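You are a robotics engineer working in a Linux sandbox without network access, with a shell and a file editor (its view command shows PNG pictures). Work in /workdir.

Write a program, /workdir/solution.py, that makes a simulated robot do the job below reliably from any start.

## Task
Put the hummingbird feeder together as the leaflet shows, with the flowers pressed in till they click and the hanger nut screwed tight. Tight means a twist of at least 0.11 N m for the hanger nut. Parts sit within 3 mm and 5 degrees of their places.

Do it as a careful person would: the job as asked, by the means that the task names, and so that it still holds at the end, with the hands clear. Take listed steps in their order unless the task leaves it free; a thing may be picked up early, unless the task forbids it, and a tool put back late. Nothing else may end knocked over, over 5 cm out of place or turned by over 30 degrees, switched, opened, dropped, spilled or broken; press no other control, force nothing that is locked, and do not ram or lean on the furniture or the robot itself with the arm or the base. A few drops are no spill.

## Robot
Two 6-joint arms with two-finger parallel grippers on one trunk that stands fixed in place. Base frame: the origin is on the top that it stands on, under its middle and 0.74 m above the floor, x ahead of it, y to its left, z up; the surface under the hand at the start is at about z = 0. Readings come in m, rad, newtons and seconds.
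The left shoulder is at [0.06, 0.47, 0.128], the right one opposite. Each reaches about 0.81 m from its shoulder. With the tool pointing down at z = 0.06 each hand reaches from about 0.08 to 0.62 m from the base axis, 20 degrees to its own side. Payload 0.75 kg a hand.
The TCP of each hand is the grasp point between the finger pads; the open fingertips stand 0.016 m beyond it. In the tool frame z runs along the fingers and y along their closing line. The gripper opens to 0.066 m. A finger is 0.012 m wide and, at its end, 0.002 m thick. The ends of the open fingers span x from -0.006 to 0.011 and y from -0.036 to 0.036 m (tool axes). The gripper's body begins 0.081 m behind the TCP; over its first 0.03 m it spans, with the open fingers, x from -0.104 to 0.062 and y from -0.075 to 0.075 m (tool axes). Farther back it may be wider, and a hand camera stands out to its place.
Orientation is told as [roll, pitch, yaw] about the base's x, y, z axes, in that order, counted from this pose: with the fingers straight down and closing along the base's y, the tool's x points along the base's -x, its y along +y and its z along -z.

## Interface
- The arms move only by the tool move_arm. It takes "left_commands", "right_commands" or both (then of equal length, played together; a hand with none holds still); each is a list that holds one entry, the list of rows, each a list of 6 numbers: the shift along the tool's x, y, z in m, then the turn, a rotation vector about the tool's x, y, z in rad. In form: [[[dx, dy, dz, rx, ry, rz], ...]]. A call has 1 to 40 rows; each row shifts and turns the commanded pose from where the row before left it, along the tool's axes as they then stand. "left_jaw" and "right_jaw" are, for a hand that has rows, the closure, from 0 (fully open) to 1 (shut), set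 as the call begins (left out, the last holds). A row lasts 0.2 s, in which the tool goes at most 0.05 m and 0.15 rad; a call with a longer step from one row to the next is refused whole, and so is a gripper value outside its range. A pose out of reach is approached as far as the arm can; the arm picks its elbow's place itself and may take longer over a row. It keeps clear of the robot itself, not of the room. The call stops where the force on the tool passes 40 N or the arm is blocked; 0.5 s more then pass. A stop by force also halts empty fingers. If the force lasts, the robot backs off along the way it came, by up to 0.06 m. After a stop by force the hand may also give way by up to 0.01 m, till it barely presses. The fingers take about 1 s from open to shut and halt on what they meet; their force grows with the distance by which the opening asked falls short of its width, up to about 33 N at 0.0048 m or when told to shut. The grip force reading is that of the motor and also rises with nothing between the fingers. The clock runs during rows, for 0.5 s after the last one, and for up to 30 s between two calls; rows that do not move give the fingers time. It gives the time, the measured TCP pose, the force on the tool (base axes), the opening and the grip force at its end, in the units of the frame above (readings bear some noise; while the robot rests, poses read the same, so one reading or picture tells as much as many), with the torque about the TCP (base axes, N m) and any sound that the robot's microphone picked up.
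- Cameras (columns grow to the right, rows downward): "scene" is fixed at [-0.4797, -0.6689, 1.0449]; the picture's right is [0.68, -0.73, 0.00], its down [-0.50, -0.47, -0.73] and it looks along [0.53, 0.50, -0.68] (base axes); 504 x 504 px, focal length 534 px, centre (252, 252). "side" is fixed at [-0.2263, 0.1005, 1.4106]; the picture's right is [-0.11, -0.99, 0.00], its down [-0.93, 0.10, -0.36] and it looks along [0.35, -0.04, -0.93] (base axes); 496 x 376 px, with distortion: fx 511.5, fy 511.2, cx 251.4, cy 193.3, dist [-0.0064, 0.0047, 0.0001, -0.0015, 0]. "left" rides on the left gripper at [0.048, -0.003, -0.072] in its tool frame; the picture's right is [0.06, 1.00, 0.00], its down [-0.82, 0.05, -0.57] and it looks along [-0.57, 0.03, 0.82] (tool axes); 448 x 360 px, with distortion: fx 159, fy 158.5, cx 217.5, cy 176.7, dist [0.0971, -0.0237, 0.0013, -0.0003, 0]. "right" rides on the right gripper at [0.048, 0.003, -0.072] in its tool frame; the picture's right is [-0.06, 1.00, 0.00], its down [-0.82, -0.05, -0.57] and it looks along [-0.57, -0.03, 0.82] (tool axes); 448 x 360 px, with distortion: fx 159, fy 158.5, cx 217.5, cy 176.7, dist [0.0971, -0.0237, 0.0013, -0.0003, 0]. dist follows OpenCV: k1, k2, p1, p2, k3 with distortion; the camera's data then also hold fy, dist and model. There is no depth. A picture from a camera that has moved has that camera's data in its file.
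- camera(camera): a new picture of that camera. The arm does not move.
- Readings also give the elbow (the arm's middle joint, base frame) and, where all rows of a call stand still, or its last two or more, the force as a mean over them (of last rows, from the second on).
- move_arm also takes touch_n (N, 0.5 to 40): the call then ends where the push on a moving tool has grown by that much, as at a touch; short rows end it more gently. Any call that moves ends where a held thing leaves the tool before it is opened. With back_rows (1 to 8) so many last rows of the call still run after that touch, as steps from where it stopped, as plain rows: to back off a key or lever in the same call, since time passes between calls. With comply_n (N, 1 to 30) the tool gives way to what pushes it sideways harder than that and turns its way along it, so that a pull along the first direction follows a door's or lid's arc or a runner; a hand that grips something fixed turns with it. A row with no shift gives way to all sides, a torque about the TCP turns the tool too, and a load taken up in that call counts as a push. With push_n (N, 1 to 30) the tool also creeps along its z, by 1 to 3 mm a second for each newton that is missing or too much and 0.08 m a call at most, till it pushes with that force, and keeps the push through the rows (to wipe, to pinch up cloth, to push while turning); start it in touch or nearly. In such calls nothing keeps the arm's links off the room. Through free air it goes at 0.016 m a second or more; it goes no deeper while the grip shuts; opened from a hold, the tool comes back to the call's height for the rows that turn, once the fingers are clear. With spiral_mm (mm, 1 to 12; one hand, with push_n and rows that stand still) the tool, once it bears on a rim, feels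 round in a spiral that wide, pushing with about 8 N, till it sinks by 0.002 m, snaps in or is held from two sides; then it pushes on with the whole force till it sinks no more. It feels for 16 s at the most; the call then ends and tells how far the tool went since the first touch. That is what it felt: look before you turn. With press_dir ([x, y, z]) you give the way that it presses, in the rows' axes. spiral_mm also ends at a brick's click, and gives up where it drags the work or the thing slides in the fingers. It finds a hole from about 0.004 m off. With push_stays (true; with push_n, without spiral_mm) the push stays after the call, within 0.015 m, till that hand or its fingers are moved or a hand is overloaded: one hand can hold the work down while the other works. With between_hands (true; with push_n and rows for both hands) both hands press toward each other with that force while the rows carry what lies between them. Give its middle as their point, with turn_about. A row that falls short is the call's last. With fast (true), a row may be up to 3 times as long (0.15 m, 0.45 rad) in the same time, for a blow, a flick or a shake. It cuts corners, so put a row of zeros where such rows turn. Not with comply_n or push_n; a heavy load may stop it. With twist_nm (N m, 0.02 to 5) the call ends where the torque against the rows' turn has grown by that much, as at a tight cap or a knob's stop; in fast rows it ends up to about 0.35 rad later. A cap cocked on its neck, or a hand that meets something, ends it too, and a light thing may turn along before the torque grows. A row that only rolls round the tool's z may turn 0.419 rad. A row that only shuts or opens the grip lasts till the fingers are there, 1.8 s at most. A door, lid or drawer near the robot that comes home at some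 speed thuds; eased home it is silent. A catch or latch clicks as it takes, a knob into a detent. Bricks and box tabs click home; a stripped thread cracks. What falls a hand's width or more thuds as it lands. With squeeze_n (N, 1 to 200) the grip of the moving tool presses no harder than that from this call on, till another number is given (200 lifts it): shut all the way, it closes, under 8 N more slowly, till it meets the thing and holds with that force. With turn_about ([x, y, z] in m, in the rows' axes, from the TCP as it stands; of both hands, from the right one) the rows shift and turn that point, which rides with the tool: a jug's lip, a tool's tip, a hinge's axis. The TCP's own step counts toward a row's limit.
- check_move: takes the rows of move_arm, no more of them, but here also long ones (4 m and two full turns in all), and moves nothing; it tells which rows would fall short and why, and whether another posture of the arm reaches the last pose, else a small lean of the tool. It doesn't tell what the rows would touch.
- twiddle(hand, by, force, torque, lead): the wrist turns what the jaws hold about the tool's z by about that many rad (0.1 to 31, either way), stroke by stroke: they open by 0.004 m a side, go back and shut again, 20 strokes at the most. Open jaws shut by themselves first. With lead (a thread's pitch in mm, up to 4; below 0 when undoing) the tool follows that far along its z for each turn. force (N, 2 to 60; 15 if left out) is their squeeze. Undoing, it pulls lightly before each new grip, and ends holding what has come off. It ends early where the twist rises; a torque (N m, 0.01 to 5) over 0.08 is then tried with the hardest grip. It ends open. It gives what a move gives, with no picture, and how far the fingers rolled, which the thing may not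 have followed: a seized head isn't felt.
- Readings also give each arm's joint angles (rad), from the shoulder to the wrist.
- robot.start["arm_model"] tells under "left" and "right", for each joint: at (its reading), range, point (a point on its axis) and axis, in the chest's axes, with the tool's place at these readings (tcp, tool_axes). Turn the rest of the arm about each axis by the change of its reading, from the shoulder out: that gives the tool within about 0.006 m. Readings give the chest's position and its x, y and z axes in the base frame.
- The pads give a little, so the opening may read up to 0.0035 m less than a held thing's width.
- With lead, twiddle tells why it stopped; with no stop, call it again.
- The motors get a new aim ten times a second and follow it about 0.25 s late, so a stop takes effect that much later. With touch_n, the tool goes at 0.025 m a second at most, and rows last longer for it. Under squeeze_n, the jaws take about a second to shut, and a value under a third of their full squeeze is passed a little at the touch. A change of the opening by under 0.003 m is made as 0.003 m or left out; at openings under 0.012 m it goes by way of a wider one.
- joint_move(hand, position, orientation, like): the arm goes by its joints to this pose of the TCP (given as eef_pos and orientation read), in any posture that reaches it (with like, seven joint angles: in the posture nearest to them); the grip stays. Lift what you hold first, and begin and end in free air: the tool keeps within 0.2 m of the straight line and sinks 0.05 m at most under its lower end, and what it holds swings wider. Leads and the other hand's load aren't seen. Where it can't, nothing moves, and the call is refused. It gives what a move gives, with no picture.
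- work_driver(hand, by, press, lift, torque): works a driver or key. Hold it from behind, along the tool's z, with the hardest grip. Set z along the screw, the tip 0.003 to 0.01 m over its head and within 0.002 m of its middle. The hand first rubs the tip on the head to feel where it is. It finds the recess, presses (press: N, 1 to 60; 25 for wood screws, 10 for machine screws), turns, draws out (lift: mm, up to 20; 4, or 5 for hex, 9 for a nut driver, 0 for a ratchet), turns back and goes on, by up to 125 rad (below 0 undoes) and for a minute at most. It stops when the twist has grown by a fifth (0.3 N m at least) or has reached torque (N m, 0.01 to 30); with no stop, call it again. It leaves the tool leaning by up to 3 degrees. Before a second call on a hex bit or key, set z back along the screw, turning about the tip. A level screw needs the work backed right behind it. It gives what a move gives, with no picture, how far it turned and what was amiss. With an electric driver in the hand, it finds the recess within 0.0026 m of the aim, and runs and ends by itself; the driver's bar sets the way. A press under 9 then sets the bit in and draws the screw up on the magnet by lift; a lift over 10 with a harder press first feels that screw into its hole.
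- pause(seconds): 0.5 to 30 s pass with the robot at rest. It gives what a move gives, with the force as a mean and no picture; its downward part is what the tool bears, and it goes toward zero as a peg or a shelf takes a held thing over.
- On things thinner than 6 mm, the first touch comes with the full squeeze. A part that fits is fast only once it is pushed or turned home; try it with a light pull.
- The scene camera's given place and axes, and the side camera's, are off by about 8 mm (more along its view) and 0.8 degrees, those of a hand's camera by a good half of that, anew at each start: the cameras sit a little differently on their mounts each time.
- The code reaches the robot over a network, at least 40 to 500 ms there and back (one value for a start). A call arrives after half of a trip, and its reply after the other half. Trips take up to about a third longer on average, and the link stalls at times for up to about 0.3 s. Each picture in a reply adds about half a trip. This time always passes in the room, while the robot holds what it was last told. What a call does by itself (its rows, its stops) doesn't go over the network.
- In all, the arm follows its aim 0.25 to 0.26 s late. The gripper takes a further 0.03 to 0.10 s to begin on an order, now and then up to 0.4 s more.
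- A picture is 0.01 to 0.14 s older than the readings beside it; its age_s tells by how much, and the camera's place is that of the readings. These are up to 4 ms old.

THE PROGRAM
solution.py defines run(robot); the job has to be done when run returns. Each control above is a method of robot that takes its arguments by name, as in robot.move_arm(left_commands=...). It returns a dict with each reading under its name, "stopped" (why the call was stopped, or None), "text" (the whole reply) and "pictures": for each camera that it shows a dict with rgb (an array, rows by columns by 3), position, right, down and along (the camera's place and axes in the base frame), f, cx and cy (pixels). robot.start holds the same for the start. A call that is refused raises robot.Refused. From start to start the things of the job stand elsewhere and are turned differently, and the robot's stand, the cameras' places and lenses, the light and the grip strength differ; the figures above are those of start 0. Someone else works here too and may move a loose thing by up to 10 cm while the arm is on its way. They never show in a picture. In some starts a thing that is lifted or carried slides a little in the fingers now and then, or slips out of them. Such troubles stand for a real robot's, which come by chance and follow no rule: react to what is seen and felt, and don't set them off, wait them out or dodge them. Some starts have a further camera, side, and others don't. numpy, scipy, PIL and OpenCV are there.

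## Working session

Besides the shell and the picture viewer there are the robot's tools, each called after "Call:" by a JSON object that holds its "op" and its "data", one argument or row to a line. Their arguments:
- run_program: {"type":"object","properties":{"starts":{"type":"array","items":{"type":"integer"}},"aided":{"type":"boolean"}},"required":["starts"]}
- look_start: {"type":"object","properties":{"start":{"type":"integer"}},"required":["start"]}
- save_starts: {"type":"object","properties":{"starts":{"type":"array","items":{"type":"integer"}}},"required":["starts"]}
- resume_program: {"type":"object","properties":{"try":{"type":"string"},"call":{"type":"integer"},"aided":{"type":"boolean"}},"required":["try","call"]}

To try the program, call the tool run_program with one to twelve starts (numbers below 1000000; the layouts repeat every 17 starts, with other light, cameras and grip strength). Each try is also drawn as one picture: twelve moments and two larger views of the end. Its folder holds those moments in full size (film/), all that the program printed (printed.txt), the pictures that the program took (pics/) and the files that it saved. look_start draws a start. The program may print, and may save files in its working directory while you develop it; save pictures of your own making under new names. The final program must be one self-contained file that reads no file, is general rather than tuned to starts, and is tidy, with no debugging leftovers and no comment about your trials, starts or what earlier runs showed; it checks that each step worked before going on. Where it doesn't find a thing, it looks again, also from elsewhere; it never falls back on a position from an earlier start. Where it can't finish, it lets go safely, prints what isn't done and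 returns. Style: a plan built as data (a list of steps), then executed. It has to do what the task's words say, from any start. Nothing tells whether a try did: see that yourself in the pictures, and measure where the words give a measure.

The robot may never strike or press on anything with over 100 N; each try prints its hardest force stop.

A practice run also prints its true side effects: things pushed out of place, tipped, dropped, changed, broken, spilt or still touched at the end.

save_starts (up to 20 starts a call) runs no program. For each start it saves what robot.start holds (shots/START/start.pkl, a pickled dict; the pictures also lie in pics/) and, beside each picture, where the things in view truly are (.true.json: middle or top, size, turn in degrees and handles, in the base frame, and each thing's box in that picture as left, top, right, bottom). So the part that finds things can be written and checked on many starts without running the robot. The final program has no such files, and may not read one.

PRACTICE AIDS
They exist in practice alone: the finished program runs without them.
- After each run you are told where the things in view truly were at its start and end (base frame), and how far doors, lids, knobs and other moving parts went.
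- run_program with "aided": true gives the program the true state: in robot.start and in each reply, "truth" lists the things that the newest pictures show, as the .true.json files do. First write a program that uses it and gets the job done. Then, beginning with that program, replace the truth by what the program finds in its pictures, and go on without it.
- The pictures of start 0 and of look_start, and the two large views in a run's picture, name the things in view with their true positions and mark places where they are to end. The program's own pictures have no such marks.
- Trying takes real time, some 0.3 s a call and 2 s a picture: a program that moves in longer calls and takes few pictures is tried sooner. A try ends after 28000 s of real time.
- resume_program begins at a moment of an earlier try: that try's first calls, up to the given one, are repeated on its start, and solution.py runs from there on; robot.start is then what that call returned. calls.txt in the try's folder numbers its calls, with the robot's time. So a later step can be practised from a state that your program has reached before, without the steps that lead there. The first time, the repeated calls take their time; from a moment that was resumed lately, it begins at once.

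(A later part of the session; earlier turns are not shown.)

```bash
cd /workdir/dev; cat src/00_head* src/10_* src/20_* src/70_*
```

```text
"""Assembles a hummingbird feeder with two arms and their hand cameras.

Models of the parts are fitted to the hand cameras' pictures. One Kalman filter holds the parts' poses together with
the arms' errors, so every look also calibrates the arms. Grasps and paths are searched for against that model.
"""

from dataclasses import dataclass
from itertools import product

import cv2
import numpy as np
from scipy.sparse.csgraph import dijkstra
from scipy.spatial.distance import cdist
from scipy.spatial.transform import Rotation

# ---------------------------------------------------------------- geometry

MM, DEG = 1e-3, np.pi / 180
UP = np.array([0.0, 0.0, 1.0])
COMPASS = np.array([[1.0, 0, 0], [0, 1, 0], [-1, 0, 0], [0, -1, 0]])


def unit(v):
    return v / np.maximum(np.linalg.norm(v, axis=-1, keepdims=True), 1e-12)


def wrap(angle, period=2 * np.pi):
    return (angle + period / 2) % period - period / 2


def heading(angle):
    return np.stack([np.cos(angle), np.sin(angle), np.zeros_like(angle)], -1)


def azimuth(v):
    return np.arctan2(v[..., 1], v[..., 0])


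def turn(axis, angle):
    """Rotation(s) about the coordinate axis 0, 1 or 2."""
    angle = np.asarray(angle, float)
    i, j = (axis + 1) % 3, (axis + 2) % 3
    R = np.zeros(angle.shape + (3, 3))
    R[..., axis, axis] = 1
    R[..., i, i] = R[..., j, j] = np.cos(angle)
    R[..., j, i] = np.sin(angle)
    R[..., i, j] = -R[..., j, i]
    return R


def exp_rot(vector):
    return Rotation.from_rotvec(vector).as_matrix()


def log_rot(R):
    return Rotation.from_matrix(R).as_rotvec()


def swing(a, b):
    """The shortest rotation that takes direction a to direction b."""
    axis = np.cross(a, b)
    if np.linalg.norm(axis) < 1e-9:
        axis = np.cross(a, [0.6, 0.8, 0.0]) * 1e-9
    return exp_rot(unit(axis) * np.arctan2(np.linalg.norm(axis), a @ b))


def angle_between(a, b):
    return np.arccos(np.clip((unit(a) * unit(b)).sum(-1), -1, 1))


def pose(p=(0, 0, 0), R=np.eye(3)):
    p, R = np.asarray(p, float), np.asarray(R, float)
    T = np.zeros(np.broadcast_shapes(p.shape[:-1], R.shape[:-2]) + (4, 4))
    T[..., :3, :3], T[..., :3, 3], T[..., 3, 3] = R, p, 1
    return T


def pos(T):
    return T[..., :3, 3]


def rot(T):
    return T[..., :3, :3]


def axis_of(T):
    return T[..., :3, 2]


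def inv(T):
    R = np.swapaxes(rot(T), -1, -2)
    return pose(-(R @ pos(T)[..., None])[..., 0], R)


def apply(T, points):
    return points @ np.swapaxes(rot(T), -1, -2) + (pos(T)[..., None, :] if np.ndim(points) > 1 else pos(T))


def shifted(T, by):
    return pose(pos(T) + by, rot(T))


def twists(axes, point=None):
    """Columns (velocity at the origin, spin) for shifts along the axes, or turns about them through a point."""
    axes = np.atleast_2d(axes)
    if point is None:
        return np.c_[axes, np.zeros_like(axes)].T
    return np.c_[np.cross(point, axes), axes].T


def nudged(T, by):
    """A pose shifted by the first three numbers and turned about its own origin by the last three."""
    return pose(pos(T) + by[:3], exp_rot(by[3:]) @ rot(T))


def nudges(frame, point):
    """Twists for shifts along a frame's axes and turns about them through a point."""
    return np.c_[twists(rot(frame).T), twists(rot(frame).T, point)]


def spread(shift, spin, axes=np.eye(3)):
    """Covariance of a nudge, from its deviations along and about the given axes."""
    both = np.kron(np.eye(2), axes)
    return both @ np.diag(np.r_[np.broadcast_to(shift, 3), np.broadcast_to(spin, 3)] ** 2) @ both.T


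def pivoted(covariance, lever):
    """Covariance of a nudge whose turns are about a point that lies back from the origin by a lever."""
    A = np.eye(6)
    A[:3, 3:] = np.cross(np.eye(3), lever).T
    return A @ covariance @ A.T


def facing(z):
    """Some axes whose z is the given direction."""
    return swing(UP, unit(z))


# ---------------------------------------------------------------- arm kinematics

HANDS = ('left', 'right')
UPPER_ARM, FOREARM, HAND_LENGTH = np.array([0.05955, 0.0, 0.3]), 0.3, 0.1997
LINK_TO_TOOL = np.array([[0.0, 0, 1], [0, 1, 0], [-1, 0, 0]])
TOOL_DOWN = np.diag([-1.0, 1, -1])
JOINT_LOW = np.array([-2.6, -1.6, 0.42, -2.85, 0.2, -2.88])
JOINT_HIGH = np.array([2.6, 1.15, 2.85, 2.85, 2.1, 2.88])
JOINT_LEVERS = np.array([0.5, 0.5, 0.4, 0.2, 0.22, 0.11])


def linkage(shoulder, q):
    """Points on the six joint axes, the axes, and the tool's pose, for joint angles q."""
    q = np.moveaxis(q, -1, 0)
    waist = turn(2, q[0])
    elbow = shoulder + waist @ turn(1, q[1]) @ UPPER_ARM
    fore = waist @ turn(1, q[1] + q[2] - np.pi / 2)
    wrist = elbow + fore[..., 0] * FOREARM
    rolled = fore @ turn(0, q[3])
    R = rolled @ turn(1, q[4]) @ turn(0, q[5]) @ LINK_TO_TOOL
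    base = np.broadcast_to(shoulder, elbow.shape)
    points = np.stack([base, base, elbow, wrist, wrist, wrist], -2)
    axes = np.stack([waist[..., 2], waist[..., 1], waist[..., 1], fore[..., 0], rolled[..., 1], R[..., 2]], -2)
    return points, axes, pose(wrist + R[..., 2] * HAND_LENGTH, R)


def solve_joints(shoulder, T, like=None):
    """Joint angles for tool poses (elbow up); out of reach gives a stretched elbow."""
    w = pos(T) - axis_of(T) * HAND_LENGTH - shoulder
    upper, lean = np.linalg.norm(UPPER_ARM), np.arctan2(UPPER_ARM[0], UPPER_ARM[2])
    bend = np.arccos(np.clip(((w * w).sum(-1) - upper ** 2 - FOREARM ** 2) / (2 * upper * FOREARM), -1, 1))
    q0, q2 = azimuth(w), bend + lean
    q1 = (np.arctan2(np.hypot(w[..., 0], w[..., 1]), w[..., 2]) - lean
          - np.arctan2(FOREARM * np.sin(bend), upper + FOREARM * np.cos(bend)))
    M = np.swapaxes(turn(2, q0) @ turn(1, q1 + q2 - np.pi / 2), -1, -2) @ rot(T) @ LINK_TO_TOOL.T
    q = np.stack([q0, q1, q2, np.arctan2(M[..., 1, 0], -M[..., 2, 0]), np.arccos(np.clip(M[..., 0, 0], -1, 1)),
                  np.arctan2(M[..., 0, 1], M[..., 0, 2])], -1)
    if like is None:
        return q
    one, other = (wrap(v - like) for v in (q, q * [1, 1, 1, 1, -1, 1] + [0, 0, 0, np.pi, 0, np.pi]))
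    return like + np.where((np.abs(one).sum(-1) <= np.abs(other).sum(-1))[..., None], one, other)


def tool_axes(yaw, pitch):
    """Fingers down and closing level; the camera looks towards yaw, and a positive pitch brings it on top."""
    return turn(2, yaw) @ turn(1, pitch) @ TOOL_DOWN


def read_tool(reply, hand):
    return pose(reply[hand + '_eef_pos'], Rotation.from_euler('xyz', reply[hand + '_orientation']).as_matrix() @ TOOL_DOWN)


def mirror(hand):
    """Signs between the joint angles used here and those that the robot tells."""
    return np.ones(6) if hand == 'right' else np.array([-1, 1, 1, -1, 1, -1])


def read_joints(reply, hand):
    return np.delete(reply[hand + '_joint angles'], 2) * mirror(hand)


# ---------------------------------------------------------------- moving an arm

USUAL_SAG, USUAL_SLACK = np.array([[0, -11, -10, 0, 0, 0], [7, 8, 9, 4, 5, 7]]) * 1e-3
STIFFNESS = np.array([43, 290, 240, 10, 37, 10])


class Setback(Exception):
    """A step didn't work out and may be tried again."""


class Arm:
    """Steers one arm in its joints, each of which trails its aim by a friction lag that is learnt on the way."""

    def __init__(self, robot, world, hand):
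        self.robot, self.world, self.hand, self.rig = robot, world, hand, world.rigs[hand]
        self.reply, self.aim, self.synced, self.picture = robot.start, self.rig.q.copy(), False, None
        self.sag, self.slack, self.sounds = USUAL_SAG.copy(), USUAL_SLACK.copy(), ''

    @property
    def q(self):
        return self.rig.q

    @property
    def tool(self):
        return self.rig.world()

    @property
    def load(self):
        return next((thing for thing in self.world.known() if thing.holder is self.rig), None)

    def reading(self, name):
        return self.reply[f'{self.hand}_{name}']

    def take(self, reply):
        self.reply, self.rig.play = reply, np.zeros(6)
        self.rig.read(read_tool(reply, self.hand))
        self.rig.opening = self.reading('grip_width')
        self.sounds += ' '.join(line for line in reply['text'].lower().splitlines() if 'sound' in line or 'hear' in line)
        if reply['stopped'] or 'out of reach' in reply['text']:
            self.aim, self.synced = self.q.copy(), False
        return not reply['stopped']

    def send(self, aims, jaw=None, **options):
        """Commands the poses of these joint angles, a row each; false if the robot stopped on the way."""
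        for first in range(0, len(aims), 40):
            part = aims[first:first + 40]
            T = linkage(self.rig.shoulder, np.r_[[self.aim], part])[2]
            steps = inv(T[:-1]) @ T[1:]
            options[self.hand + '_commands'] = [np.c_[pos(steps), log_rot(rot(steps))].tolist()]
            if jaw is not None:
                options[self.hand + '_jaw'] = float(np.clip(jaw, 0, 1))
            reply = self.robot.move_arm(**options)
            self.aim = part[-1].copy()
            if not self.take(reply):
                return False
        return True

    def wait(self, rows=1, **options):
        return self.send(np.tile(self.aim, (rows, 1)), **options)

    def sync(self):
        """Makes the commanded pose known again after a stop, by commanding the present pose outright."""
        q = self.q.copy()
        T = linkage(self.rig.shoulder, q)[2]
        try:
            reply = self.robot.joint_move(hand=self.hand, position=pos(T).tolist(), like=np.insert(q * mirror(self.hand), 2, 0).tolist(),
                                          orientation=Rotation.from_matrix(rot(T) @ TOOL_DOWN).as_euler('xyz').tolist())
        except self.robot.Refused:
            return
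        self.aim, self.synced = q, True
        self.take(reply)

    def steer(self, targets, lead=1.0, free=True, **options):
        """Leads the joints through these angles, with each aim ahead by the lag for the way that the joint turns."""
        lag, way, turned_at, aims = self.aim - self.q, np.zeros(6), self.q.copy(), []
        for target, later in zip(targets, np.r_[targets[1:], targets[-1:]]):
            moving = np.abs(later - turned_at) > 0.0012
            way, turned_at = np.where(moving, np.sign(later - turned_at), way), np.where(moving, later, turned_at)
            aims.append(target + np.where(way != 0, self.sag + way * self.slack * lead, lag))
        done = self.send(subdivide(self.rig.shoulder, self.aim, np.array(aims)), **options)
        if done and free:
            short = np.clip(targets[-1] - self.q, -0.012, 0.012) * (way != 0)
            self.sag = np.clip(self.sag + 0.4 * short, USUAL_SAG - 0.02, USUAL_SAG + 0.02)
            self.slack = np.clip(self.slack + 0.1 * short * way, 0.4 * USUAL_SLACK, 2 * USUAL_SLACK)
        return done

    def miss(self, goal, point=np.zeros(3)):
        """The shift and the turn that would take a point of the tool to where a goal pose has it."""
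        return np.r_[apply(goal, point) - apply(self.tool, point), log_rot(rot(goal) @ rot(self.tool).T)]

    def settle(self, goal, within=MM, point=np.zeros(3), tries=8):
        """Corrects with as little motion of the joints as will do, till a point of the tool is in its place."""
        weights = np.array([1, 1, 0.6, 0.04, 0.04, 0.02])
        for _ in range(tries):
            off = self.miss(goal, point) * weights
            if np.linalg.norm(off) < within:
                return True
            points, axes, T = self.rig.chain(self.q)
            J = twists(axes, points - apply(T, point)) * weights[:, None]
            if not self.steer((self.q + np.linalg.solve(J.T @ J + 1e-4 * np.eye(6), J.T @ off))[None], lead=0.9):
                raise Setback(f'the {self.hand} hand met something')
        return False

    def line(self, goal, step=0.012, **options):
        """Moves the tool straight to a pose, about a step a row and gently at the end."""
        T = self.tool
        spin = log_rot(rot(goal) @ rot(T).T)
        share = easing(max(np.linalg.norm(pos(goal) - pos(T)) / step, np.linalg.norm(spin) / 0.1))
        targets = self.rig.joints_for(pose(pos(T) + share * (pos(goal) - pos(T)), exp_rot(share * spin) @ rot(T)), self.q)
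        return self.steer(targets, **options)

    def press(self, force, point, about=None):
        """Has a point of the tool push down with a force, by the joints' stiffness; about are the joint angles to keep to."""
        q = self.q if about is None else about
        points, axes, T = self.rig.chain(q)
        give = -force * np.cross(axes, apply(T, point) - points)[:, 2] / STIFFNESS
        aim = q + self.sag + give + self.slack * np.clip(give / self.slack, -1, 1)
        return self.send(subdivide(self.rig.shoulder, self.aim, np.linspace(self.aim, aim, 4)[1:]))

    def open(self, opening=FULL_OPENING):
        for _ in range(4):
            if self.rig.opening > opening - 0.003:
                return
            self.wait(2 + int((opening - self.rig.opening) / 0.015), jaw=1 - opening / FULL_OPENING)
        raise Setback(f"the {self.hand} hand doesn't open")

    def shut(self):
        self.wait(3 + int(self.rig.opening / 0.02), jaw=1)

    def balls(self):
        """The fingers and their load."""
        balls, load = finger_balls(self.rig.opening), self.load
        if load is None:
            return balls
        inside = filling(load.shape)
        return np.r_[balls, np.c_[apply(load.local, inside[:, :3]), inside[:, 3]]]

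    def filled(self, kind):
        """Whether the fingers stand as far apart as they do on such a part."""
        return max(FITS[kind].width - 0.006, 0.001) < self.rig.opening < FITS[kind].width + 0.003

    def travel(self, q, **options):
        """Goes round all obstacles to these joint angles."""
        if not self.synced:
            self.sync()
        route = find_route(Space(self.world, self.rig), self.q, q, self.balls())
        if route is None:
            raise Setback(f'the {self.hand} arm has no free way')
        pace = 0.035 if self.load else 0.05
        for a, b in zip(route, route[1:]):
            share = easing(max(np.linalg.norm((b - a) * JOINT_LEVERS) / pace, np.abs(b - a).max() / 0.14))
            if not self.steer(a + share * (b - a), **options):
                raise Setback(f'the {self.hand} arm was stopped on its way')

    def snap(self):
        """A picture from the hand's camera, once the arm is at rest."""
        self.wait()
        data = self.robot.camera(camera=self.hand)['pictures'][self.hand]
        self.rig.note_mount(read_tool(self.reply, self.hand), told_pose(data))
        return data

    def look(self):
        self.picture = self.world.observe(self.rig, self.snap())
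        return self.picture


def easing(steps):
    """Shares of a way, about so many steps long, that slow down towards its end."""
    pace = np.r_[0.5, np.ones(int(steps)), [0.5, 0.2] if steps > 1 else []]
    return np.cumsum(pace)[:, None] / pace.sum()


def subdivide(shoulder, first, aims):
    """Puts in rows wherever a step would be longer than the robot takes."""
    aims = np.r_[[first], aims]
    T = linkage(shoulder, aims)[2]
    steps = inv(T[:-1]) @ T[1:]
    counts = 1 + np.maximum(np.linalg.norm(pos(steps), axis=1) / 0.046, np.linalg.norm(log_rot(rot(steps)), axis=1) / 0.138).astype(int)
    return np.concatenate([np.linspace(a, b, count + 1)[1:] for a, b, count in zip(aims, aims[1:], counts)])
```

```bash
cd /workdir/dev; cat src/29_* src/30_* src/31_* src/40_* src/45_*
```

```text
# ---------------------------------------------------------------- the parts

FIFTH = 2 * np.pi / 5
RED, YELLOW, GREEN, BLUE, WHITE, CLEAR, BRASS = range(7)
OUTLINE, HOLE, STEP, CREASE = range(4)
GRID, GRID_REACH = 0.5 * MM, 0.08


class Shape:
    """A part as a union of solids of revolution about its z, with round marks and straight bars; sizes are in mm."""

    def __init__(self, colour, solids, marks=(), bars=(), loose=(), rests=(), five=False):
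        self.colour, self.five = colour, five
        faces, corners = [], []
        for centre, profile, hue in solids:
            profile = np.array(profile, float) * MM
            first = len(faces)
            for k, a in enumerate(profile):
                faces.append((*np.multiply(centre, MM), *a, *profile[(k + 1) % len(profile)], hue))
                corners.append((first + (k - 1) % len(profile), first + k))
        faces, self.corners = np.array(faces), np.array(corners)
        self.centre, self.a, self.b, self.hue = faces[:, :2], faces[:, 2:4], faces[:, 4:6], faces[:, 6].astype(int)
        self.length = np.linalg.norm(self.b - self.a, axis=1)
        self.run = unit(self.b - self.a)
        self.normal = self.run[:, ::-1] * [1, -1]
        self.marks, self.bars = marks, np.array(bars, float).reshape(-1, 7) * MM
        self.loose = np.array(loose, float).reshape(-1, 2) * MM
        self.rests = [turn(1, tilt * DEG) @ turn(2, FIFTH / 2 * (tilt > 0)) for tilt in rests]
        swept = [np.array(profile, float) * MM + np.outer([r > 0 for r, _ in profile], [np.linalg.norm(centre) * MM, 0])
                 for centre, profile, _ in solids] + [self.loose] * (len(loose) > 0)
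        self.radius, self.height = np.concatenate(swept).max(0)
        self.middle = UP * min(self.height / 2, 0.045)
        around = heading(np.arange(20) * np.pi / 10)
        rims = [np.r_[c, z] + r * around for c, (r, z) in zip(self.centre, self.a)]
        self.hull = np.concatenate(rims + [UP * z + r * around for r, z in self.loose])
        self.size = np.linalg.norm(self.hull - self.middle, axis=1).max()
        inside = np.zeros((int((self.height + 2 * GRID_REACH) / GRID), int((self.radius + GRID_REACH) / GRID)), np.uint8)
        for profile in swept:
            cv2.fillPoly(inside, [np.int32(np.round((profile + [0, GRID_REACH]) / GRID))], 1)
        self.field = GRID * np.subtract(*(cv2.distanceTransform(m, cv2.DIST_L2, 0) for m in (1 - inside, inside)))

    def distance(self, X):
        """Signed distance of points from the part, as if it were spun about its axis."""
        row = np.clip((X[..., 2] + GRID_REACH) / GRID + 0.5, 0, len(self.field) - 1).astype(int)
        column = np.minimum(np.hypot(X[..., 0], X[..., 1]) / GRID + 0.5, self.field.shape[1] - 1).astype(int)
        return self.field[row, column]

    def resting(self, place, R, floor=0.0):
        """The pose in which the part, turned by R, lies on a level floor with its middle over a place."""
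        return pose(np.r_[place[:2] - (R @ self.middle)[:2], floor - (self.hull @ R[2]).min()], R)

    def cast(self, eye, rays):
        """Distance along each unit ray from the eye to the surface (inf for a miss)."""
        o = eye[:2] - self.centre
        nr, nz = self.normal.T
        h, dz = (self.normal * self.a).sum(1) - nz * eye[2], rays[:, 2:]
        A = nr ** 2 * (1 - dz ** 2) - (nz * dz) ** 2
        B = nr ** 2 * (rays[:, :2] @ o.T) + h * nz * dz
        D = B * B - A * (nr ** 2 * (o ** 2).sum(1) - h * h)
        root = np.sqrt(np.maximum(D, 0))
        A = np.where(np.abs(A) < 1e-12, 1e-12, A)
        best = np.full(len(rays), np.inf)
        for t in ((-B - root) / A, (-B + root) / A):
            r = np.hypot(o[:, 0] + t * rays[:, :1], o[:, 1] + t * rays[:, 1:2]) - self.a[:, 0]
            z = eye[2] + t * dz - self.a[:, 1]
            along = r * self.run[:, 0] + z * self.run[:, 1]
            hit = (t > 0) & (along >= 0) & (along <= self.length) & (np.abs(r * nr + z * nz) < 2e-5)
            best = np.minimum(best, np.where(hit, t, np.inf).min(1))
        return best

    def edges(self, eye, focal):
        """Edge points in view from the eye: place, outward direction, kind, hue and whether they show the spin."""
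        pixel = np.linalg.norm(eye - self.middle) / focal
        spacing = max(2 * pixel, self.radius / 22)
        found = []

        def circle(centre, r, z):
            count = int(np.clip(2 * np.pi * r / spacing, 12, 140))
            out = heading(np.arange(count) * 2 * np.pi / count)
            return np.r_[centre, z] + out * r, out

        def add(P, tangent, hint, kind, hue, centre):
            rows = np.empty((len(P), 12))
            rows[:, :3], rows[:, 3:6], rows[:, 6:9], rows[:, 9], rows[:, 10:] = P, tangent, hint, kind, (hue, np.any(centre))
            found.append(rows)

        for i, j in self.corners:
            (r, z), n, m = self.a[j], self.normal[i], self.normal[j]
            if r == 0 or n[0] * m[1] - n[1] * m[0] <= 0:
                continue
            P, out = circle(self.centre[j], r, z)
            back = unit(eye - P)
            front = [(out * back).sum(1) * v[0] + back[:, 2] * v[1] for v in (n, m)]
            contour = (front[0] > 0) != (front[1] > 0)
            keep = contour | ((np.minimum(*front) > 0.25) & (n @ m < 0.3))
            add(P[keep], out[keep][:, [1, 0, 2]] * [-1, 1, 0], out[keep] * (n + m)[0] + UP * (n + m)[1],
                np.where(contour, STEP, CREASE)[keep], self.hue[j], self.centre[j])
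        for j in np.nonzero((self.normal[:, 0] > 0.05) & (self.length > 2 * pixel))[0]:
            o, (nr, nz) = eye[:2] - self.centre[j], self.normal[j]
            cosine = (nr * self.a[j, 0] - nz * (eye[2] - self.a[j, 1])) / (nr * np.linalg.norm(o) + 1e-9)
            count = int(self.length[j] / spacing) + 1
            rz = self.a[j] + np.outer((np.arange(count) + 0.5) / count, self.b[j] - self.a[j])
            for sign in (-1, 1) if abs(cosine) < 1 else ():
                out = heading(azimuth(o) + sign * np.arccos(cosine))
                add(np.r_[self.centre[j], 0] + rz[:, :1] * out + rz[:, 1:] * UP, self.run[j, 0] * out + self.run[j, 1] * UP,
                    nr * out + nz * UP, STEP, self.hue[j], self.centre[j])
        for centre, r, z, kind, hue in self.marks:
            P, out = circle(np.multiply(centre, MM), r * MM, z * MM)
            if (eye[2] - z * MM) * (z - 0.5) > 0 and r * MM > 1.2 * pixel:
                add(P, out[:, [1, 0, 2]] * [-1, 1, 0], out, kind, hue, centre)
        for bar in self.bars:
            P = np.linspace(bar[:3], bar[3:6], 4)
            side = unit(np.cross(bar[3:6] - bar[:3], P - eye))
            for sign in (-1, 1):
                add(P + sign * side * bar[6], bar[3:6] - bar[:3], sign * side, STEP, self.colour, True)
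        found = np.concatenate(found)
        P, (kind, hue, spun) = found[:, :3], found[:, 9:].T.astype(int)
        side = unit(np.cross(found[:, 3:6], P - eye))
        side *= np.where((side * found[:, 6:9]).sum(1) < 0, -1, 1)[:, None]
        depth = np.linalg.norm(P - eye, axis=1)
        near, far = (self.cast(eye, unit(P + side * (depth * px / focal)[:, None] - eye)) for px in (0.3, 2.0))
        seen = (near > depth - 1.5 * MM) & (far > depth - 3 * MM - 3 * pixel)
        if len(self.loose):
            to_loop = UP * self.loose[:, 1].mean() - eye
            seen &= np.linalg.norm(np.cross(unit(P - eye), to_loop), axis=1) > self.loose[:, 0].max()
        kind = np.where((kind == STEP) & np.isinf(far), OUTLINE, kind)
        return P[seen], side[seen], kind[seen], hue[seen], spun[seen] > 0


def hoop(radius, z, thickness):
    """Profile of a round wire bent to a ring."""
    steps = (np.arange(12) + 0.5) * np.pi / 6
    return np.c_[radius + 1.02 * thickness * np.cos(steps), z + 1.02 * thickness * np.sin(steps)]


def fivefold(radius):
    return [radius * heading(k * FIFTH)[:2] for k in range(5)]


AXIS = (0, 0)
SHAPES = {
    'basin': Shape(RED, [
        (AXIS, [(0, 0), (66, 0), (67.4, 2.5), (67.7, 27.2), (64, 27), (64, 4), (7.7, 4), (7.7, 20), (5.5, 23), (0, 23)], RED),
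        (AXIS, hoop(89.8, 17.1, 3.1), RED),
        (AXIS, [(0, 23), (2.8, 23), (2.8, 193.6), (2, 194.8), (0, 194.8)], BRASS)],
        bars=[(*a, 17.2, *b, 17.2, 2.9) for a, b in zip(fivefold(71), fivefold(84))], rests=[0], five=True),
    'cover': Shape(RED, [
        (AXIS, [(3.85, 7.3), (58, 7.3), (58, 0), (63, 0), (63, 7.3), (68.7, 7.3), (68.5, 12.5), (28.1, 13), (27.8, 26.6),
                (26.2, 27), (26.2, 13), (3.85, 13)], RED)],
        marks=[(c, 4.25, 13, HOLE, RED) for c in fivefold(48)] + [(AXIS, 3.85, 13, HOLE, RED)], rests=[0, 180], five=True),
    'tube': Shape(CLEAR, [(AXIS, [(22, 0), (24.7, 0), (25.1, 85.2), (22, 85.2)], CLEAR)], rests=[0, 90]),
    'stopper': Shape(WHITE, [(AXIS, [(3.65, 0), (21.5, 0), (21.5, 7.5), (27, 7.5), (27.05, 17), (3.65, 17)], WHITE)],
                     marks=[(AXIS, 3.65, 17, HOLE, WHITE)], rests=[0, 180]),
    'shade': Shape(GREEN, [
        (AXIS, [(3.65, 15), (12, 15), (75.1, 0.6), (75.1, 3.1), (45, 13.6), (13.6, 21.5), (13.7, 41.1), (3.65, 41.1)], GREEN)],
        marks=[(AXIS, 3.65, 41.1, HOLE, GREEN)], rests=[0]),
    'moat': Shape(BLUE, [
        (AXIS, [(3.65, 0), (21.2, 0), (21.9, 19.3), (19, 19.3), (19, 3), (7.4, 3), (7.7, 22.1), (3.65, 22.1)], BLUE)],
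        marks=[(AXIS, 3.65, 22.1, HOLE, BLUE)], rests=[0, 90, 180]),
    'flower': Shape(YELLOW, [(c, [(0, 16.4), (5.65, 16.4), (5.78, 24.6), (0, 24.6)], YELLOW) for c in fivefold(8)] + [
        (AXIS, [(0, 0), (2.5, 0), (3.5, 1.8), (3.5, 12), (7.2, 12), (7.3, 16.6), (5, 24.5), (0, 24.5)], YELLOW)],
        marks=[(AXIS, 4.7, 25, OUTLINE, WHITE)], rests=[0, 60, 180, 90], five=True),
    'nut': Shape(BRASS, [(AXIS, [(0, 0), (13.8, 0), (13.9, 15), (10.5, 18.5), (0, 18.5)], BRASS)],
                 loose=[(0, 18), (7, 20), (10, 27), (7, 35), (0, 37)], rests=[90, 0]),
}
PLATE = 0.013
COLLAR = Shape(RED, [(AXIS, [(26.2, 0), (28.6, 0), (28.6, 27), (26.2, 27)], RED)])
# ---------------------------------------------------------------- pictures

TABLE_LOW, TABLE_HIGH = np.array([-0.08, -0.62]), np.array([0.7, 0.62])


def ramp(x, low, high):
    return np.clip((x - low) / np.subtract(high, low, dtype=np.float32), 0, 1)


def sample(image, uv):
    flat = np.ascontiguousarray(uv, np.float32).reshape(-1, uv.shape[-2], 2)
    out = cv2.remap(image, flat, None, cv2.INTER_LINEAR, borderMode=cv2.BORDER_REPLICATE)
    return out.reshape(uv.shape[:-1] + image.shape[2:])


def disc(size):
    return cv2.getStructuringElement(cv2.MORPH_ELLIPSE, (size, size))


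def on_table(P):
    return ((P[..., :2] > TABLE_LOW) & (P[..., :2] < TABLE_HIGH)).all(-1)


def at_height(camera, rays, z):
    """Where rays in the camera's frame meet a level plane; those that miss it land far off."""
    rays = rays @ rot(camera).T
    return pos(camera) + rays * ((z - pos(camera)[2]) / np.minimum(rays[..., 2:], -1e-3))


def told_pose(data):
    return pose(data['position'], Rotation.from_matrix(np.array([data['right'], data['down'], data['along']]).T).as_matrix())


class Lens:
    """A camera's optics, and the table's tint as that camera renders it."""

    def __init__(self, data):
        self.size = np.array(data['rgb'].shape[1::-1])
        self.focal = np.array([data['f'], data.get('fy', data['f'])], float)
        self.centre = np.array([data['cx'], data['cy']], float)
        self.dist = np.array(data.get('dist', np.zeros(5)), float)
        self.grid = self.rays(np.dstack(np.meshgrid(*(np.arange(0, n, 4) for n in self.size))))
        self.tints = []

    def project(self, X):
        """Pixels of points in the camera's frame; those outside the lens's field land far off."""
        x, y = (np.clip(X[..., k] / np.maximum(X[..., 2], 1e-6), -9, 9) for k in (0, 1))
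        r2 = np.minimum(x * x + y * y, 3.6)
        k1, k2, p1, p2, k3 = self.dist
        gain = 1 + r2 * (k1 + r2 * (k2 + r2 * k3))
        bent = np.stack([x * gain + 2 * p1 * x * y + p2 * (r2 + 2 * x * x), y * gain + p1 * (r2 + 2 * y * y) + 2 * p2 * x * y], -1)
        return bent * self.focal + self.centre

    def slopes(self, X):
        """How the pixels move with the points."""
        return np.stack([self.project(X + step) - self.project(X - step) for step in np.eye(3) * 1e-5], -1) / 2e-5

    def rays(self, uv):
        uv = np.asarray(uv, float)
        flat = np.concatenate([(uv - self.centre) / self.focal, np.ones(uv.shape[:-1] + (1,))], -1)
        for _ in range(10):
            flat[..., :2] += 0.85 * (uv - self.project(flat)) / self.focal
        return unit(flat)

    def inside(self, uv, margin=3):
        return ((uv >= margin) & (uv <= self.size - 1 - margin)).all(-1)


class Picture:
    """A picture with a map for each part colour, judged against the table's, and a map of what the robot hides."""

    def __init__(self, rgb, lens, camera):
        self.rgb, self.lens = rgb.astype(np.float32), lens
        soft = cv2.GaussianBlur(self.rgb, (0, 0), 0.6)
        wood = self.wood(soft, camera)
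        r, g, b = np.moveaxis(np.log(soft * (np.mean(wood) / wood) + 0.07 * np.mean(wood)), -1, 0).astype(np.float32)
        warm, gold = r - g, g - b
        self.light = np.log(soft.mean(-1) / np.mean(wood) + 0.02).astype(np.float32)
        self.pale, self.rust = -gold - warm, warm - 0.25 * self.light
        lit = ramp(self.light, -2.2, -1.5)
        self.maps = {
            RED: ramp(warm, 0.12, 0.5) * ramp(warm - gold, 0.1, 0.5) * lit,
            YELLOW: ramp(gold, 0.12, 0.5) * ramp(gold - warm, 0.05, 0.4) * lit,
            BRASS: ramp(gold, 0.08, 0.38) * ramp(gold + 0.5 * warm, 0.05, 0.3) * ramp(gold - 0.3 * warm, 0.0, 0.15) * lit,
            GREEN: ramp(-warm, 0.2, 0.45) * ramp(gold - 0.6 * warm, -0.02, 0.18) * lit,
            BLUE: ramp(-warm, 0.2, 0.45) * ramp(-gold, 0.35, 0.65),
            WHITE: ramp(self.pale, 0.15, 0.4) * ramp(self.light, -0.35, 0.1) * ramp(warm, -0.6, -0.45),
            CLEAR: ramp(self.pale, 0.05, 0.35) * ramp(self.light, -0.45, -0.05) * ramp(warm, -0.6, -0.45),
        }
        self.blocked = self.robot_mask()

    def wood(self, soft, camera):
        pixels = soft[::4, ::4][on_table(at_height(camera, self.lens.grid, 0.0))]
        pixels = pixels[(pixels.max(1) > 70) & (pixels.max(1) < 250)]
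        tint = -np.diff(np.log(pixels + 1), axis=1)
        usual = np.median(self.lens.tints, 0) if self.lens.tints else np.array([0.22, 0.33])
        for window in (0.12, 0.08) if self.lens.tints else (0.3, 0.15, 0.08):
            alike = (np.abs(tint - usual) < window).all(1)
            if alike.sum() < 300:
                return 130 * np.exp([usual[0], 0, -usual[1]])
            usual = np.median(tint[alike], 0)
        self.lens.tints.append(usual)
        return np.median(pixels[alike, 1]) * np.exp([usual[0], 0, -usual[1]])

    def robot_mask(self):
        """The robot is what is dark, without colour and reaches in from the picture's border."""
        r, g, b = np.moveaxis(cv2.GaussianBlur(self.rgb, (0, 0), 1.0), -1, 0)
        dark = (np.maximum.reduce([r, g, b]) < 64) & (b < 1.6 * r + 7) & (g < 1.35 * r + 7) & (r < 1.6 * g + 7) & (g < 2 * b + 7)
        labels = cv2.connectedComponents(cv2.morphologyEx(dark.astype(np.uint8), cv2.MORPH_OPEN, disc(5)))[1]
        rim = np.r_[labels[0], labels[-1], labels[:, 0], labels[:, -1]]
        return cv2.dilate(np.isin(labels, rim[rim > 0]).astype(np.uint8), disc(7)).astype(np.float32)

    def toned(self, colour, where):
        """Whether a patch as a whole has the colour's tone: yellow or brass, clear plastic or pale wood."""
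        rust, pale, light = (np.median(values[where]) for values in (self.rust, self.pale, self.light))
        return {YELLOW: rust < 0.1, BRASS: rust > 0.07, CLEAR: pale > 0.25, WHITE: pale > 0.27 and light > 0.25}.get(colour, True)

    def free(self, uv):
        return self.lens.inside(uv) & (sample(self.blocked, uv) < 0.3)

    def find_edges(self, uv, normal, kind, hue, reach):
        """How far along each normal the picture's edge lies, and how clear it is (0 where none is found)."""
        steps = np.arange(-2 * reach - 6, 2 * reach + 6.5) / 2
        line = uv[:, None] + normal[:, None] * steps[:, None]
        side = normal[:, None, ::-1] * [0.8, -0.8]
        colour = (sample(self.rgb, line) + sample(self.rgb, line + side) + sample(self.rgb, line - side)) / 3
        slope = colour[:, 2:] - colour[:, :-2]
        strength = np.linalg.norm(slope, axis=-1)[:, 3:-3]
        contrast = strength / (np.linalg.norm(colour[:, 4:-4], axis=-1) + 40)
        inner, outer = np.zeros((2,) + strength.shape)
        for h in np.unique(hue):
            score = sample(self.maps[h], line[hue == h])
            inner[hue == h] = np.maximum.reduce([score[:, :-8], score[:, 1:-7], score[:, 2:-6]])
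            outer[hue == h] = np.minimum(score[:, 7:-1], score[:, 8:])
        gate = np.select([kind[:, None] == OUTLINE, kind[:, None] == HOLE],
                         [ramp(inner - outer, 0.1, 0.6), (slope.sum(-1)[:, 3:-3] > 0) * ramp(outer, 0.05, 0.4)],
                         ramp(inner, 0.15, 0.5))
        steps = steps[5:-5]
        peak = (strength[:, 1:-1] >= strength[:, :-2]) & (strength[:, 1:-1] > strength[:, 2:])
        merit = (gate * ramp(contrast, 0.015, 0.14) * (1 + contrast))[:, 1:-1] * peak
        best = np.argmax(merit * np.exp(-0.5 * (steps / (0.6 * reach + 0.5)) ** 2), 1)
        rows = np.arange(len(uv))
        before, at, after = (strength[rows, best + k] for k in range(3))
        offset = steps[best] + np.clip(0.25 * (before - after) / np.minimum(before - 2 * at + after, -1e-6), -0.25, 0.25)
        return offset, np.minimum(merit[rows, best], 1) * self.free(uv + normal * offset[:, None])


class Match:
    """A shape fitted to a picture's edges, from a guess of its pose in the camera's frame and that guess's covariance.

    `x` is the nudge of the guess that fits best; `H` and `g` are the picture's evidence on it in information form.
    `support` is the share of the outline that was found, `view` the share that could be seen at all.
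    """

    def __init__(self, picture, shape, guess, prior, others=()):
        self.picture, self.shape, self.guess, self.prior, self.others = picture, shape, guess, prior, others
        self.x, self.H, self.g = np.zeros(6), np.zeros((6, 6)), np.zeros(6)
        self.support = self.spin_support = self.view = self.count = 0
        self.pixel = np.linalg.norm(apply(guess, shape.middle)) / picture.lens.focal[0]

    @property
    def pose(self):
        return nudged(self.guess, self.x)

    def lay_out(self):
        """Picks the edge points that the camera should see; false if they are too few."""
        T, lens = self.pose, self.picture.lens
        X, side, kind, hue, spun = self.shape.edges(pos(inv(T)), lens.focal[0])
        telling = kind <= HOLE
        if telling.sum() < 6:
            return False
        C = apply(T, X)
        keep = self.picture.free(lens.project(C))
        depth = np.linalg.norm(C, axis=1)
        beside = unit(C + side @ rot(T).T * (1.5 * depth / lens.focal[0])[:, None])
        for other, at in self.others:
            near = keep & (np.linalg.norm(np.cross(beside, apply(at, other.middle)), axis=1) < other.size)
            if near.any():
                hit = other.cast(pos(inv(at)), beside[near] @ rot(at))
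                keep[near] = hit > depth[near] - 3 * MM - 3 * self.pixel
                alike = np.isfinite(hit) & ((other.colour == self.shape.colour) | (self.shape.colour == CLEAR))
                kind[near] = np.where(alike & (kind[near] == OUTLINE), STEP, kind[near])
        self.view = keep[telling].mean()
        self.points, self.side, self.kind, self.hue, self.spun = (v[keep] for v in (X, side, kind, hue, spun))
        self.count = (self.kind <= HOLE).sum()
        return self.count >= 8

    def linearise(self):
        T, lens = self.pose, self.picture.lens
        C, side = apply(T, self.points), self.side @ rot(T).T
        slopes = lens.slopes(C)
        normal = unit((slopes @ np.cross(side, C)[..., None])[:, ::-1, 0] * [1, -1])
        pull = (normal[:, None] @ slopes)[:, 0]
        sign = np.sign((pull * side).sum(1))[:, None]
        self.uv, self.normal = lens.project(C), normal * sign
        self.J = np.c_[pull, np.cross(C - pos(T), pull)] * sign

    def slide(self):
        """Finds the shape's colour by sliding its outline about; gives what is left of the covariance."""
        centre = apply(self.pose, self.shape.middle)
        slope = self.picture.lens.slopes(centre)
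        J = np.c_[slope, np.cross(centre - pos(self.pose), slope)]
        S = J @ self.prior @ J.T + np.eye(2)
        reach = min(3.2 * np.sqrt(np.linalg.eigvalsh(S)[1]), 70)
        pick = np.nonzero((self.kind == OUTLINE) & (self.hue == self.shape.colour))[0]
        if reach < 5 or len(pick) < 8:
            return self.prior
        pick = pick[::len(pick) // 70 + 1]
        step = max(reach / 24, 1)
        shifts = np.dstack(np.meshgrid(*[np.arange(-reach, reach, step)] * 2)).reshape(-1, 2)
        unlikely = (shifts @ np.linalg.inv(S) * shifts).sum(1)
        shifts, unlikely = shifts[unlikely < 11], unlikely[unlikely < 11]
        colour = cv2.GaussianBlur(self.picture.maps[self.shape.colour], (0, 0), 0.5 * step + 0.3)
        at, across = self.uv[pick] + shifts[:, None], self.normal[pick] * (1 + 0.5 * step)
        score = ((sample(colour, at - across) - sample(colour, at + across)) * self.picture.free(at)).mean(1)
        gain = self.prior @ J.T @ np.linalg.inv(S)
        self.x = gain @ shifts[np.argmax(score - 0.008 * unlikely)]
        return self.prior - gain @ J @ self.prior

    def measure(self, reach):
        self.linearise()
        self.offset, self.clear = self.picture.find_edges(self.uv, self.normal, self.kind, self.hue, reach)
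        found = (self.clear > 0.25) & (np.abs(self.offset) < np.clip(0.7 * MM / self.pixel, 0.9, 1.5))
        self.support = found[self.kind <= HOLE].mean()
        self.spin_support = found[self.spun].sum() / max(self.spun.sum(), 8)

    def solve(self, reach):
        """One robust step; two further unknowns take up the blur's swelling of outlines and holes."""
        A = np.c_[self.J, self.kind == OUTLINE, self.kind == HOLE]
        target, rest = self.offset + self.J @ self.x, self.offset
        trust = self.clear * np.where(self.kind <= HOLE, 1, 0.5) * min(1, 60 / len(A)) / 0.4 ** 2
        for scale in (reach, 0.4 * reach, 0.25 * reach):
            weight = trust / (1 + (rest / scale) ** 2)
            H, g = A.T @ (A * weight[:, None]) + np.diag([0] * 6 + [16, 8]), A.T @ (weight * target)
            share = H[:6, 6:] @ np.linalg.inv(H[6:, 6:])
            self.H, self.g = H[:6, :6] - share @ H[6:, :6], g[:6] - share @ g[6:]
            self.x = self.prior @ np.linalg.solve(self.H @ self.prior + np.eye(6), self.g)
            rest = target - A @ np.r_[self.x, np.linalg.solve(H[6:, 6:], g[6:] - H[6:, :6] @ self.x)]

    def fit(self):
        if not self.lay_out():
            return self
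        self.linearise()
        left = self.slide()
        reach = int(np.clip(2.5 * np.sqrt((self.J @ left * self.J).sum(1).mean()) + 1, 2, 9))
        for k, now in enumerate([r for r in (9, 6, 4, 3) if r <= reach + 1] + [2, 2]):
            if k % 2 == 0 and self.x.any() and not self.lay_out():
                self.support = 0
                return self
            self.measure(now)
            self.solve(now)
        self.measure(2)
        return self

    def spin(self):
        """The turn about its own axis at which a fivefold shape's features lie best."""
        def score(angle):
            trial = Match(self.picture, self.shape, self.pose @ pose(R=turn(2, angle)), self.prior, self.others)
            if not trial.lay_out():
                return 0
            trial.measure(4)
            return (trial.clear * np.exp(-(trial.offset / 2.5) ** 2))[trial.spun].sum() / max(trial.spun.sum(), 8)

        return max(np.arange(-FIFTH / 2, FIFTH / 2, FIFTH / (16 if self.shape.radius > 0.03 else 6)), key=score)

    def filled(self):
        """How well the fitted shape and its colour cover each other, from 0 to 1."""
        T, lens, shape = self.pose, self.picture.lens, self.shape
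        centre = apply(T, shape.middle)
        steps = np.linspace(-1, 1, 22) * min(shape.size, 1.3 * shape.radius if shape.five else 1)
        rays = unit(centre + np.dstack(np.meshgrid(steps, steps)).reshape(-1, 2) @ facing(centre)[:, :2].T)
        rays = rays[self.picture.free(lens.project(rays))]
        if not len(rays):
            return 0
        colour = sample(self.picture.maps[shape.colour], lens.project(rays)) > 0.25
        body = allowed = np.isfinite(shape.cast(pos(inv(T)), rays @ rot(T)))
        if len(shape.loose):
            loop = apply(T, UP * shape.loose[:, 1].mean())
            allowed = body | (np.linalg.norm(np.cross(rays, loop), axis=1) < shape.loose[:, 0].max() + self.pixel)
        stray = (colour & ~allowed).sum()
        return min(1.0, 1.25 * (colour & body).sum() / max(body.sum() + 1.5 * stray, 1))

    def judged(self):
        return self.support * self.filled() if self.view > 0.45 else 0

    def blur(self):
        """Covariance of what the shape's model leaves open, however sharp the picture."""
        centre = apply(self.pose, self.shape.middle)
        across = 0.1 * MM + 0.1 * self.pixel
        return spread([across, across, across + 0.003 * np.linalg.norm(centre)], 2 * across / self.shape.radius, facing(centre))
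```

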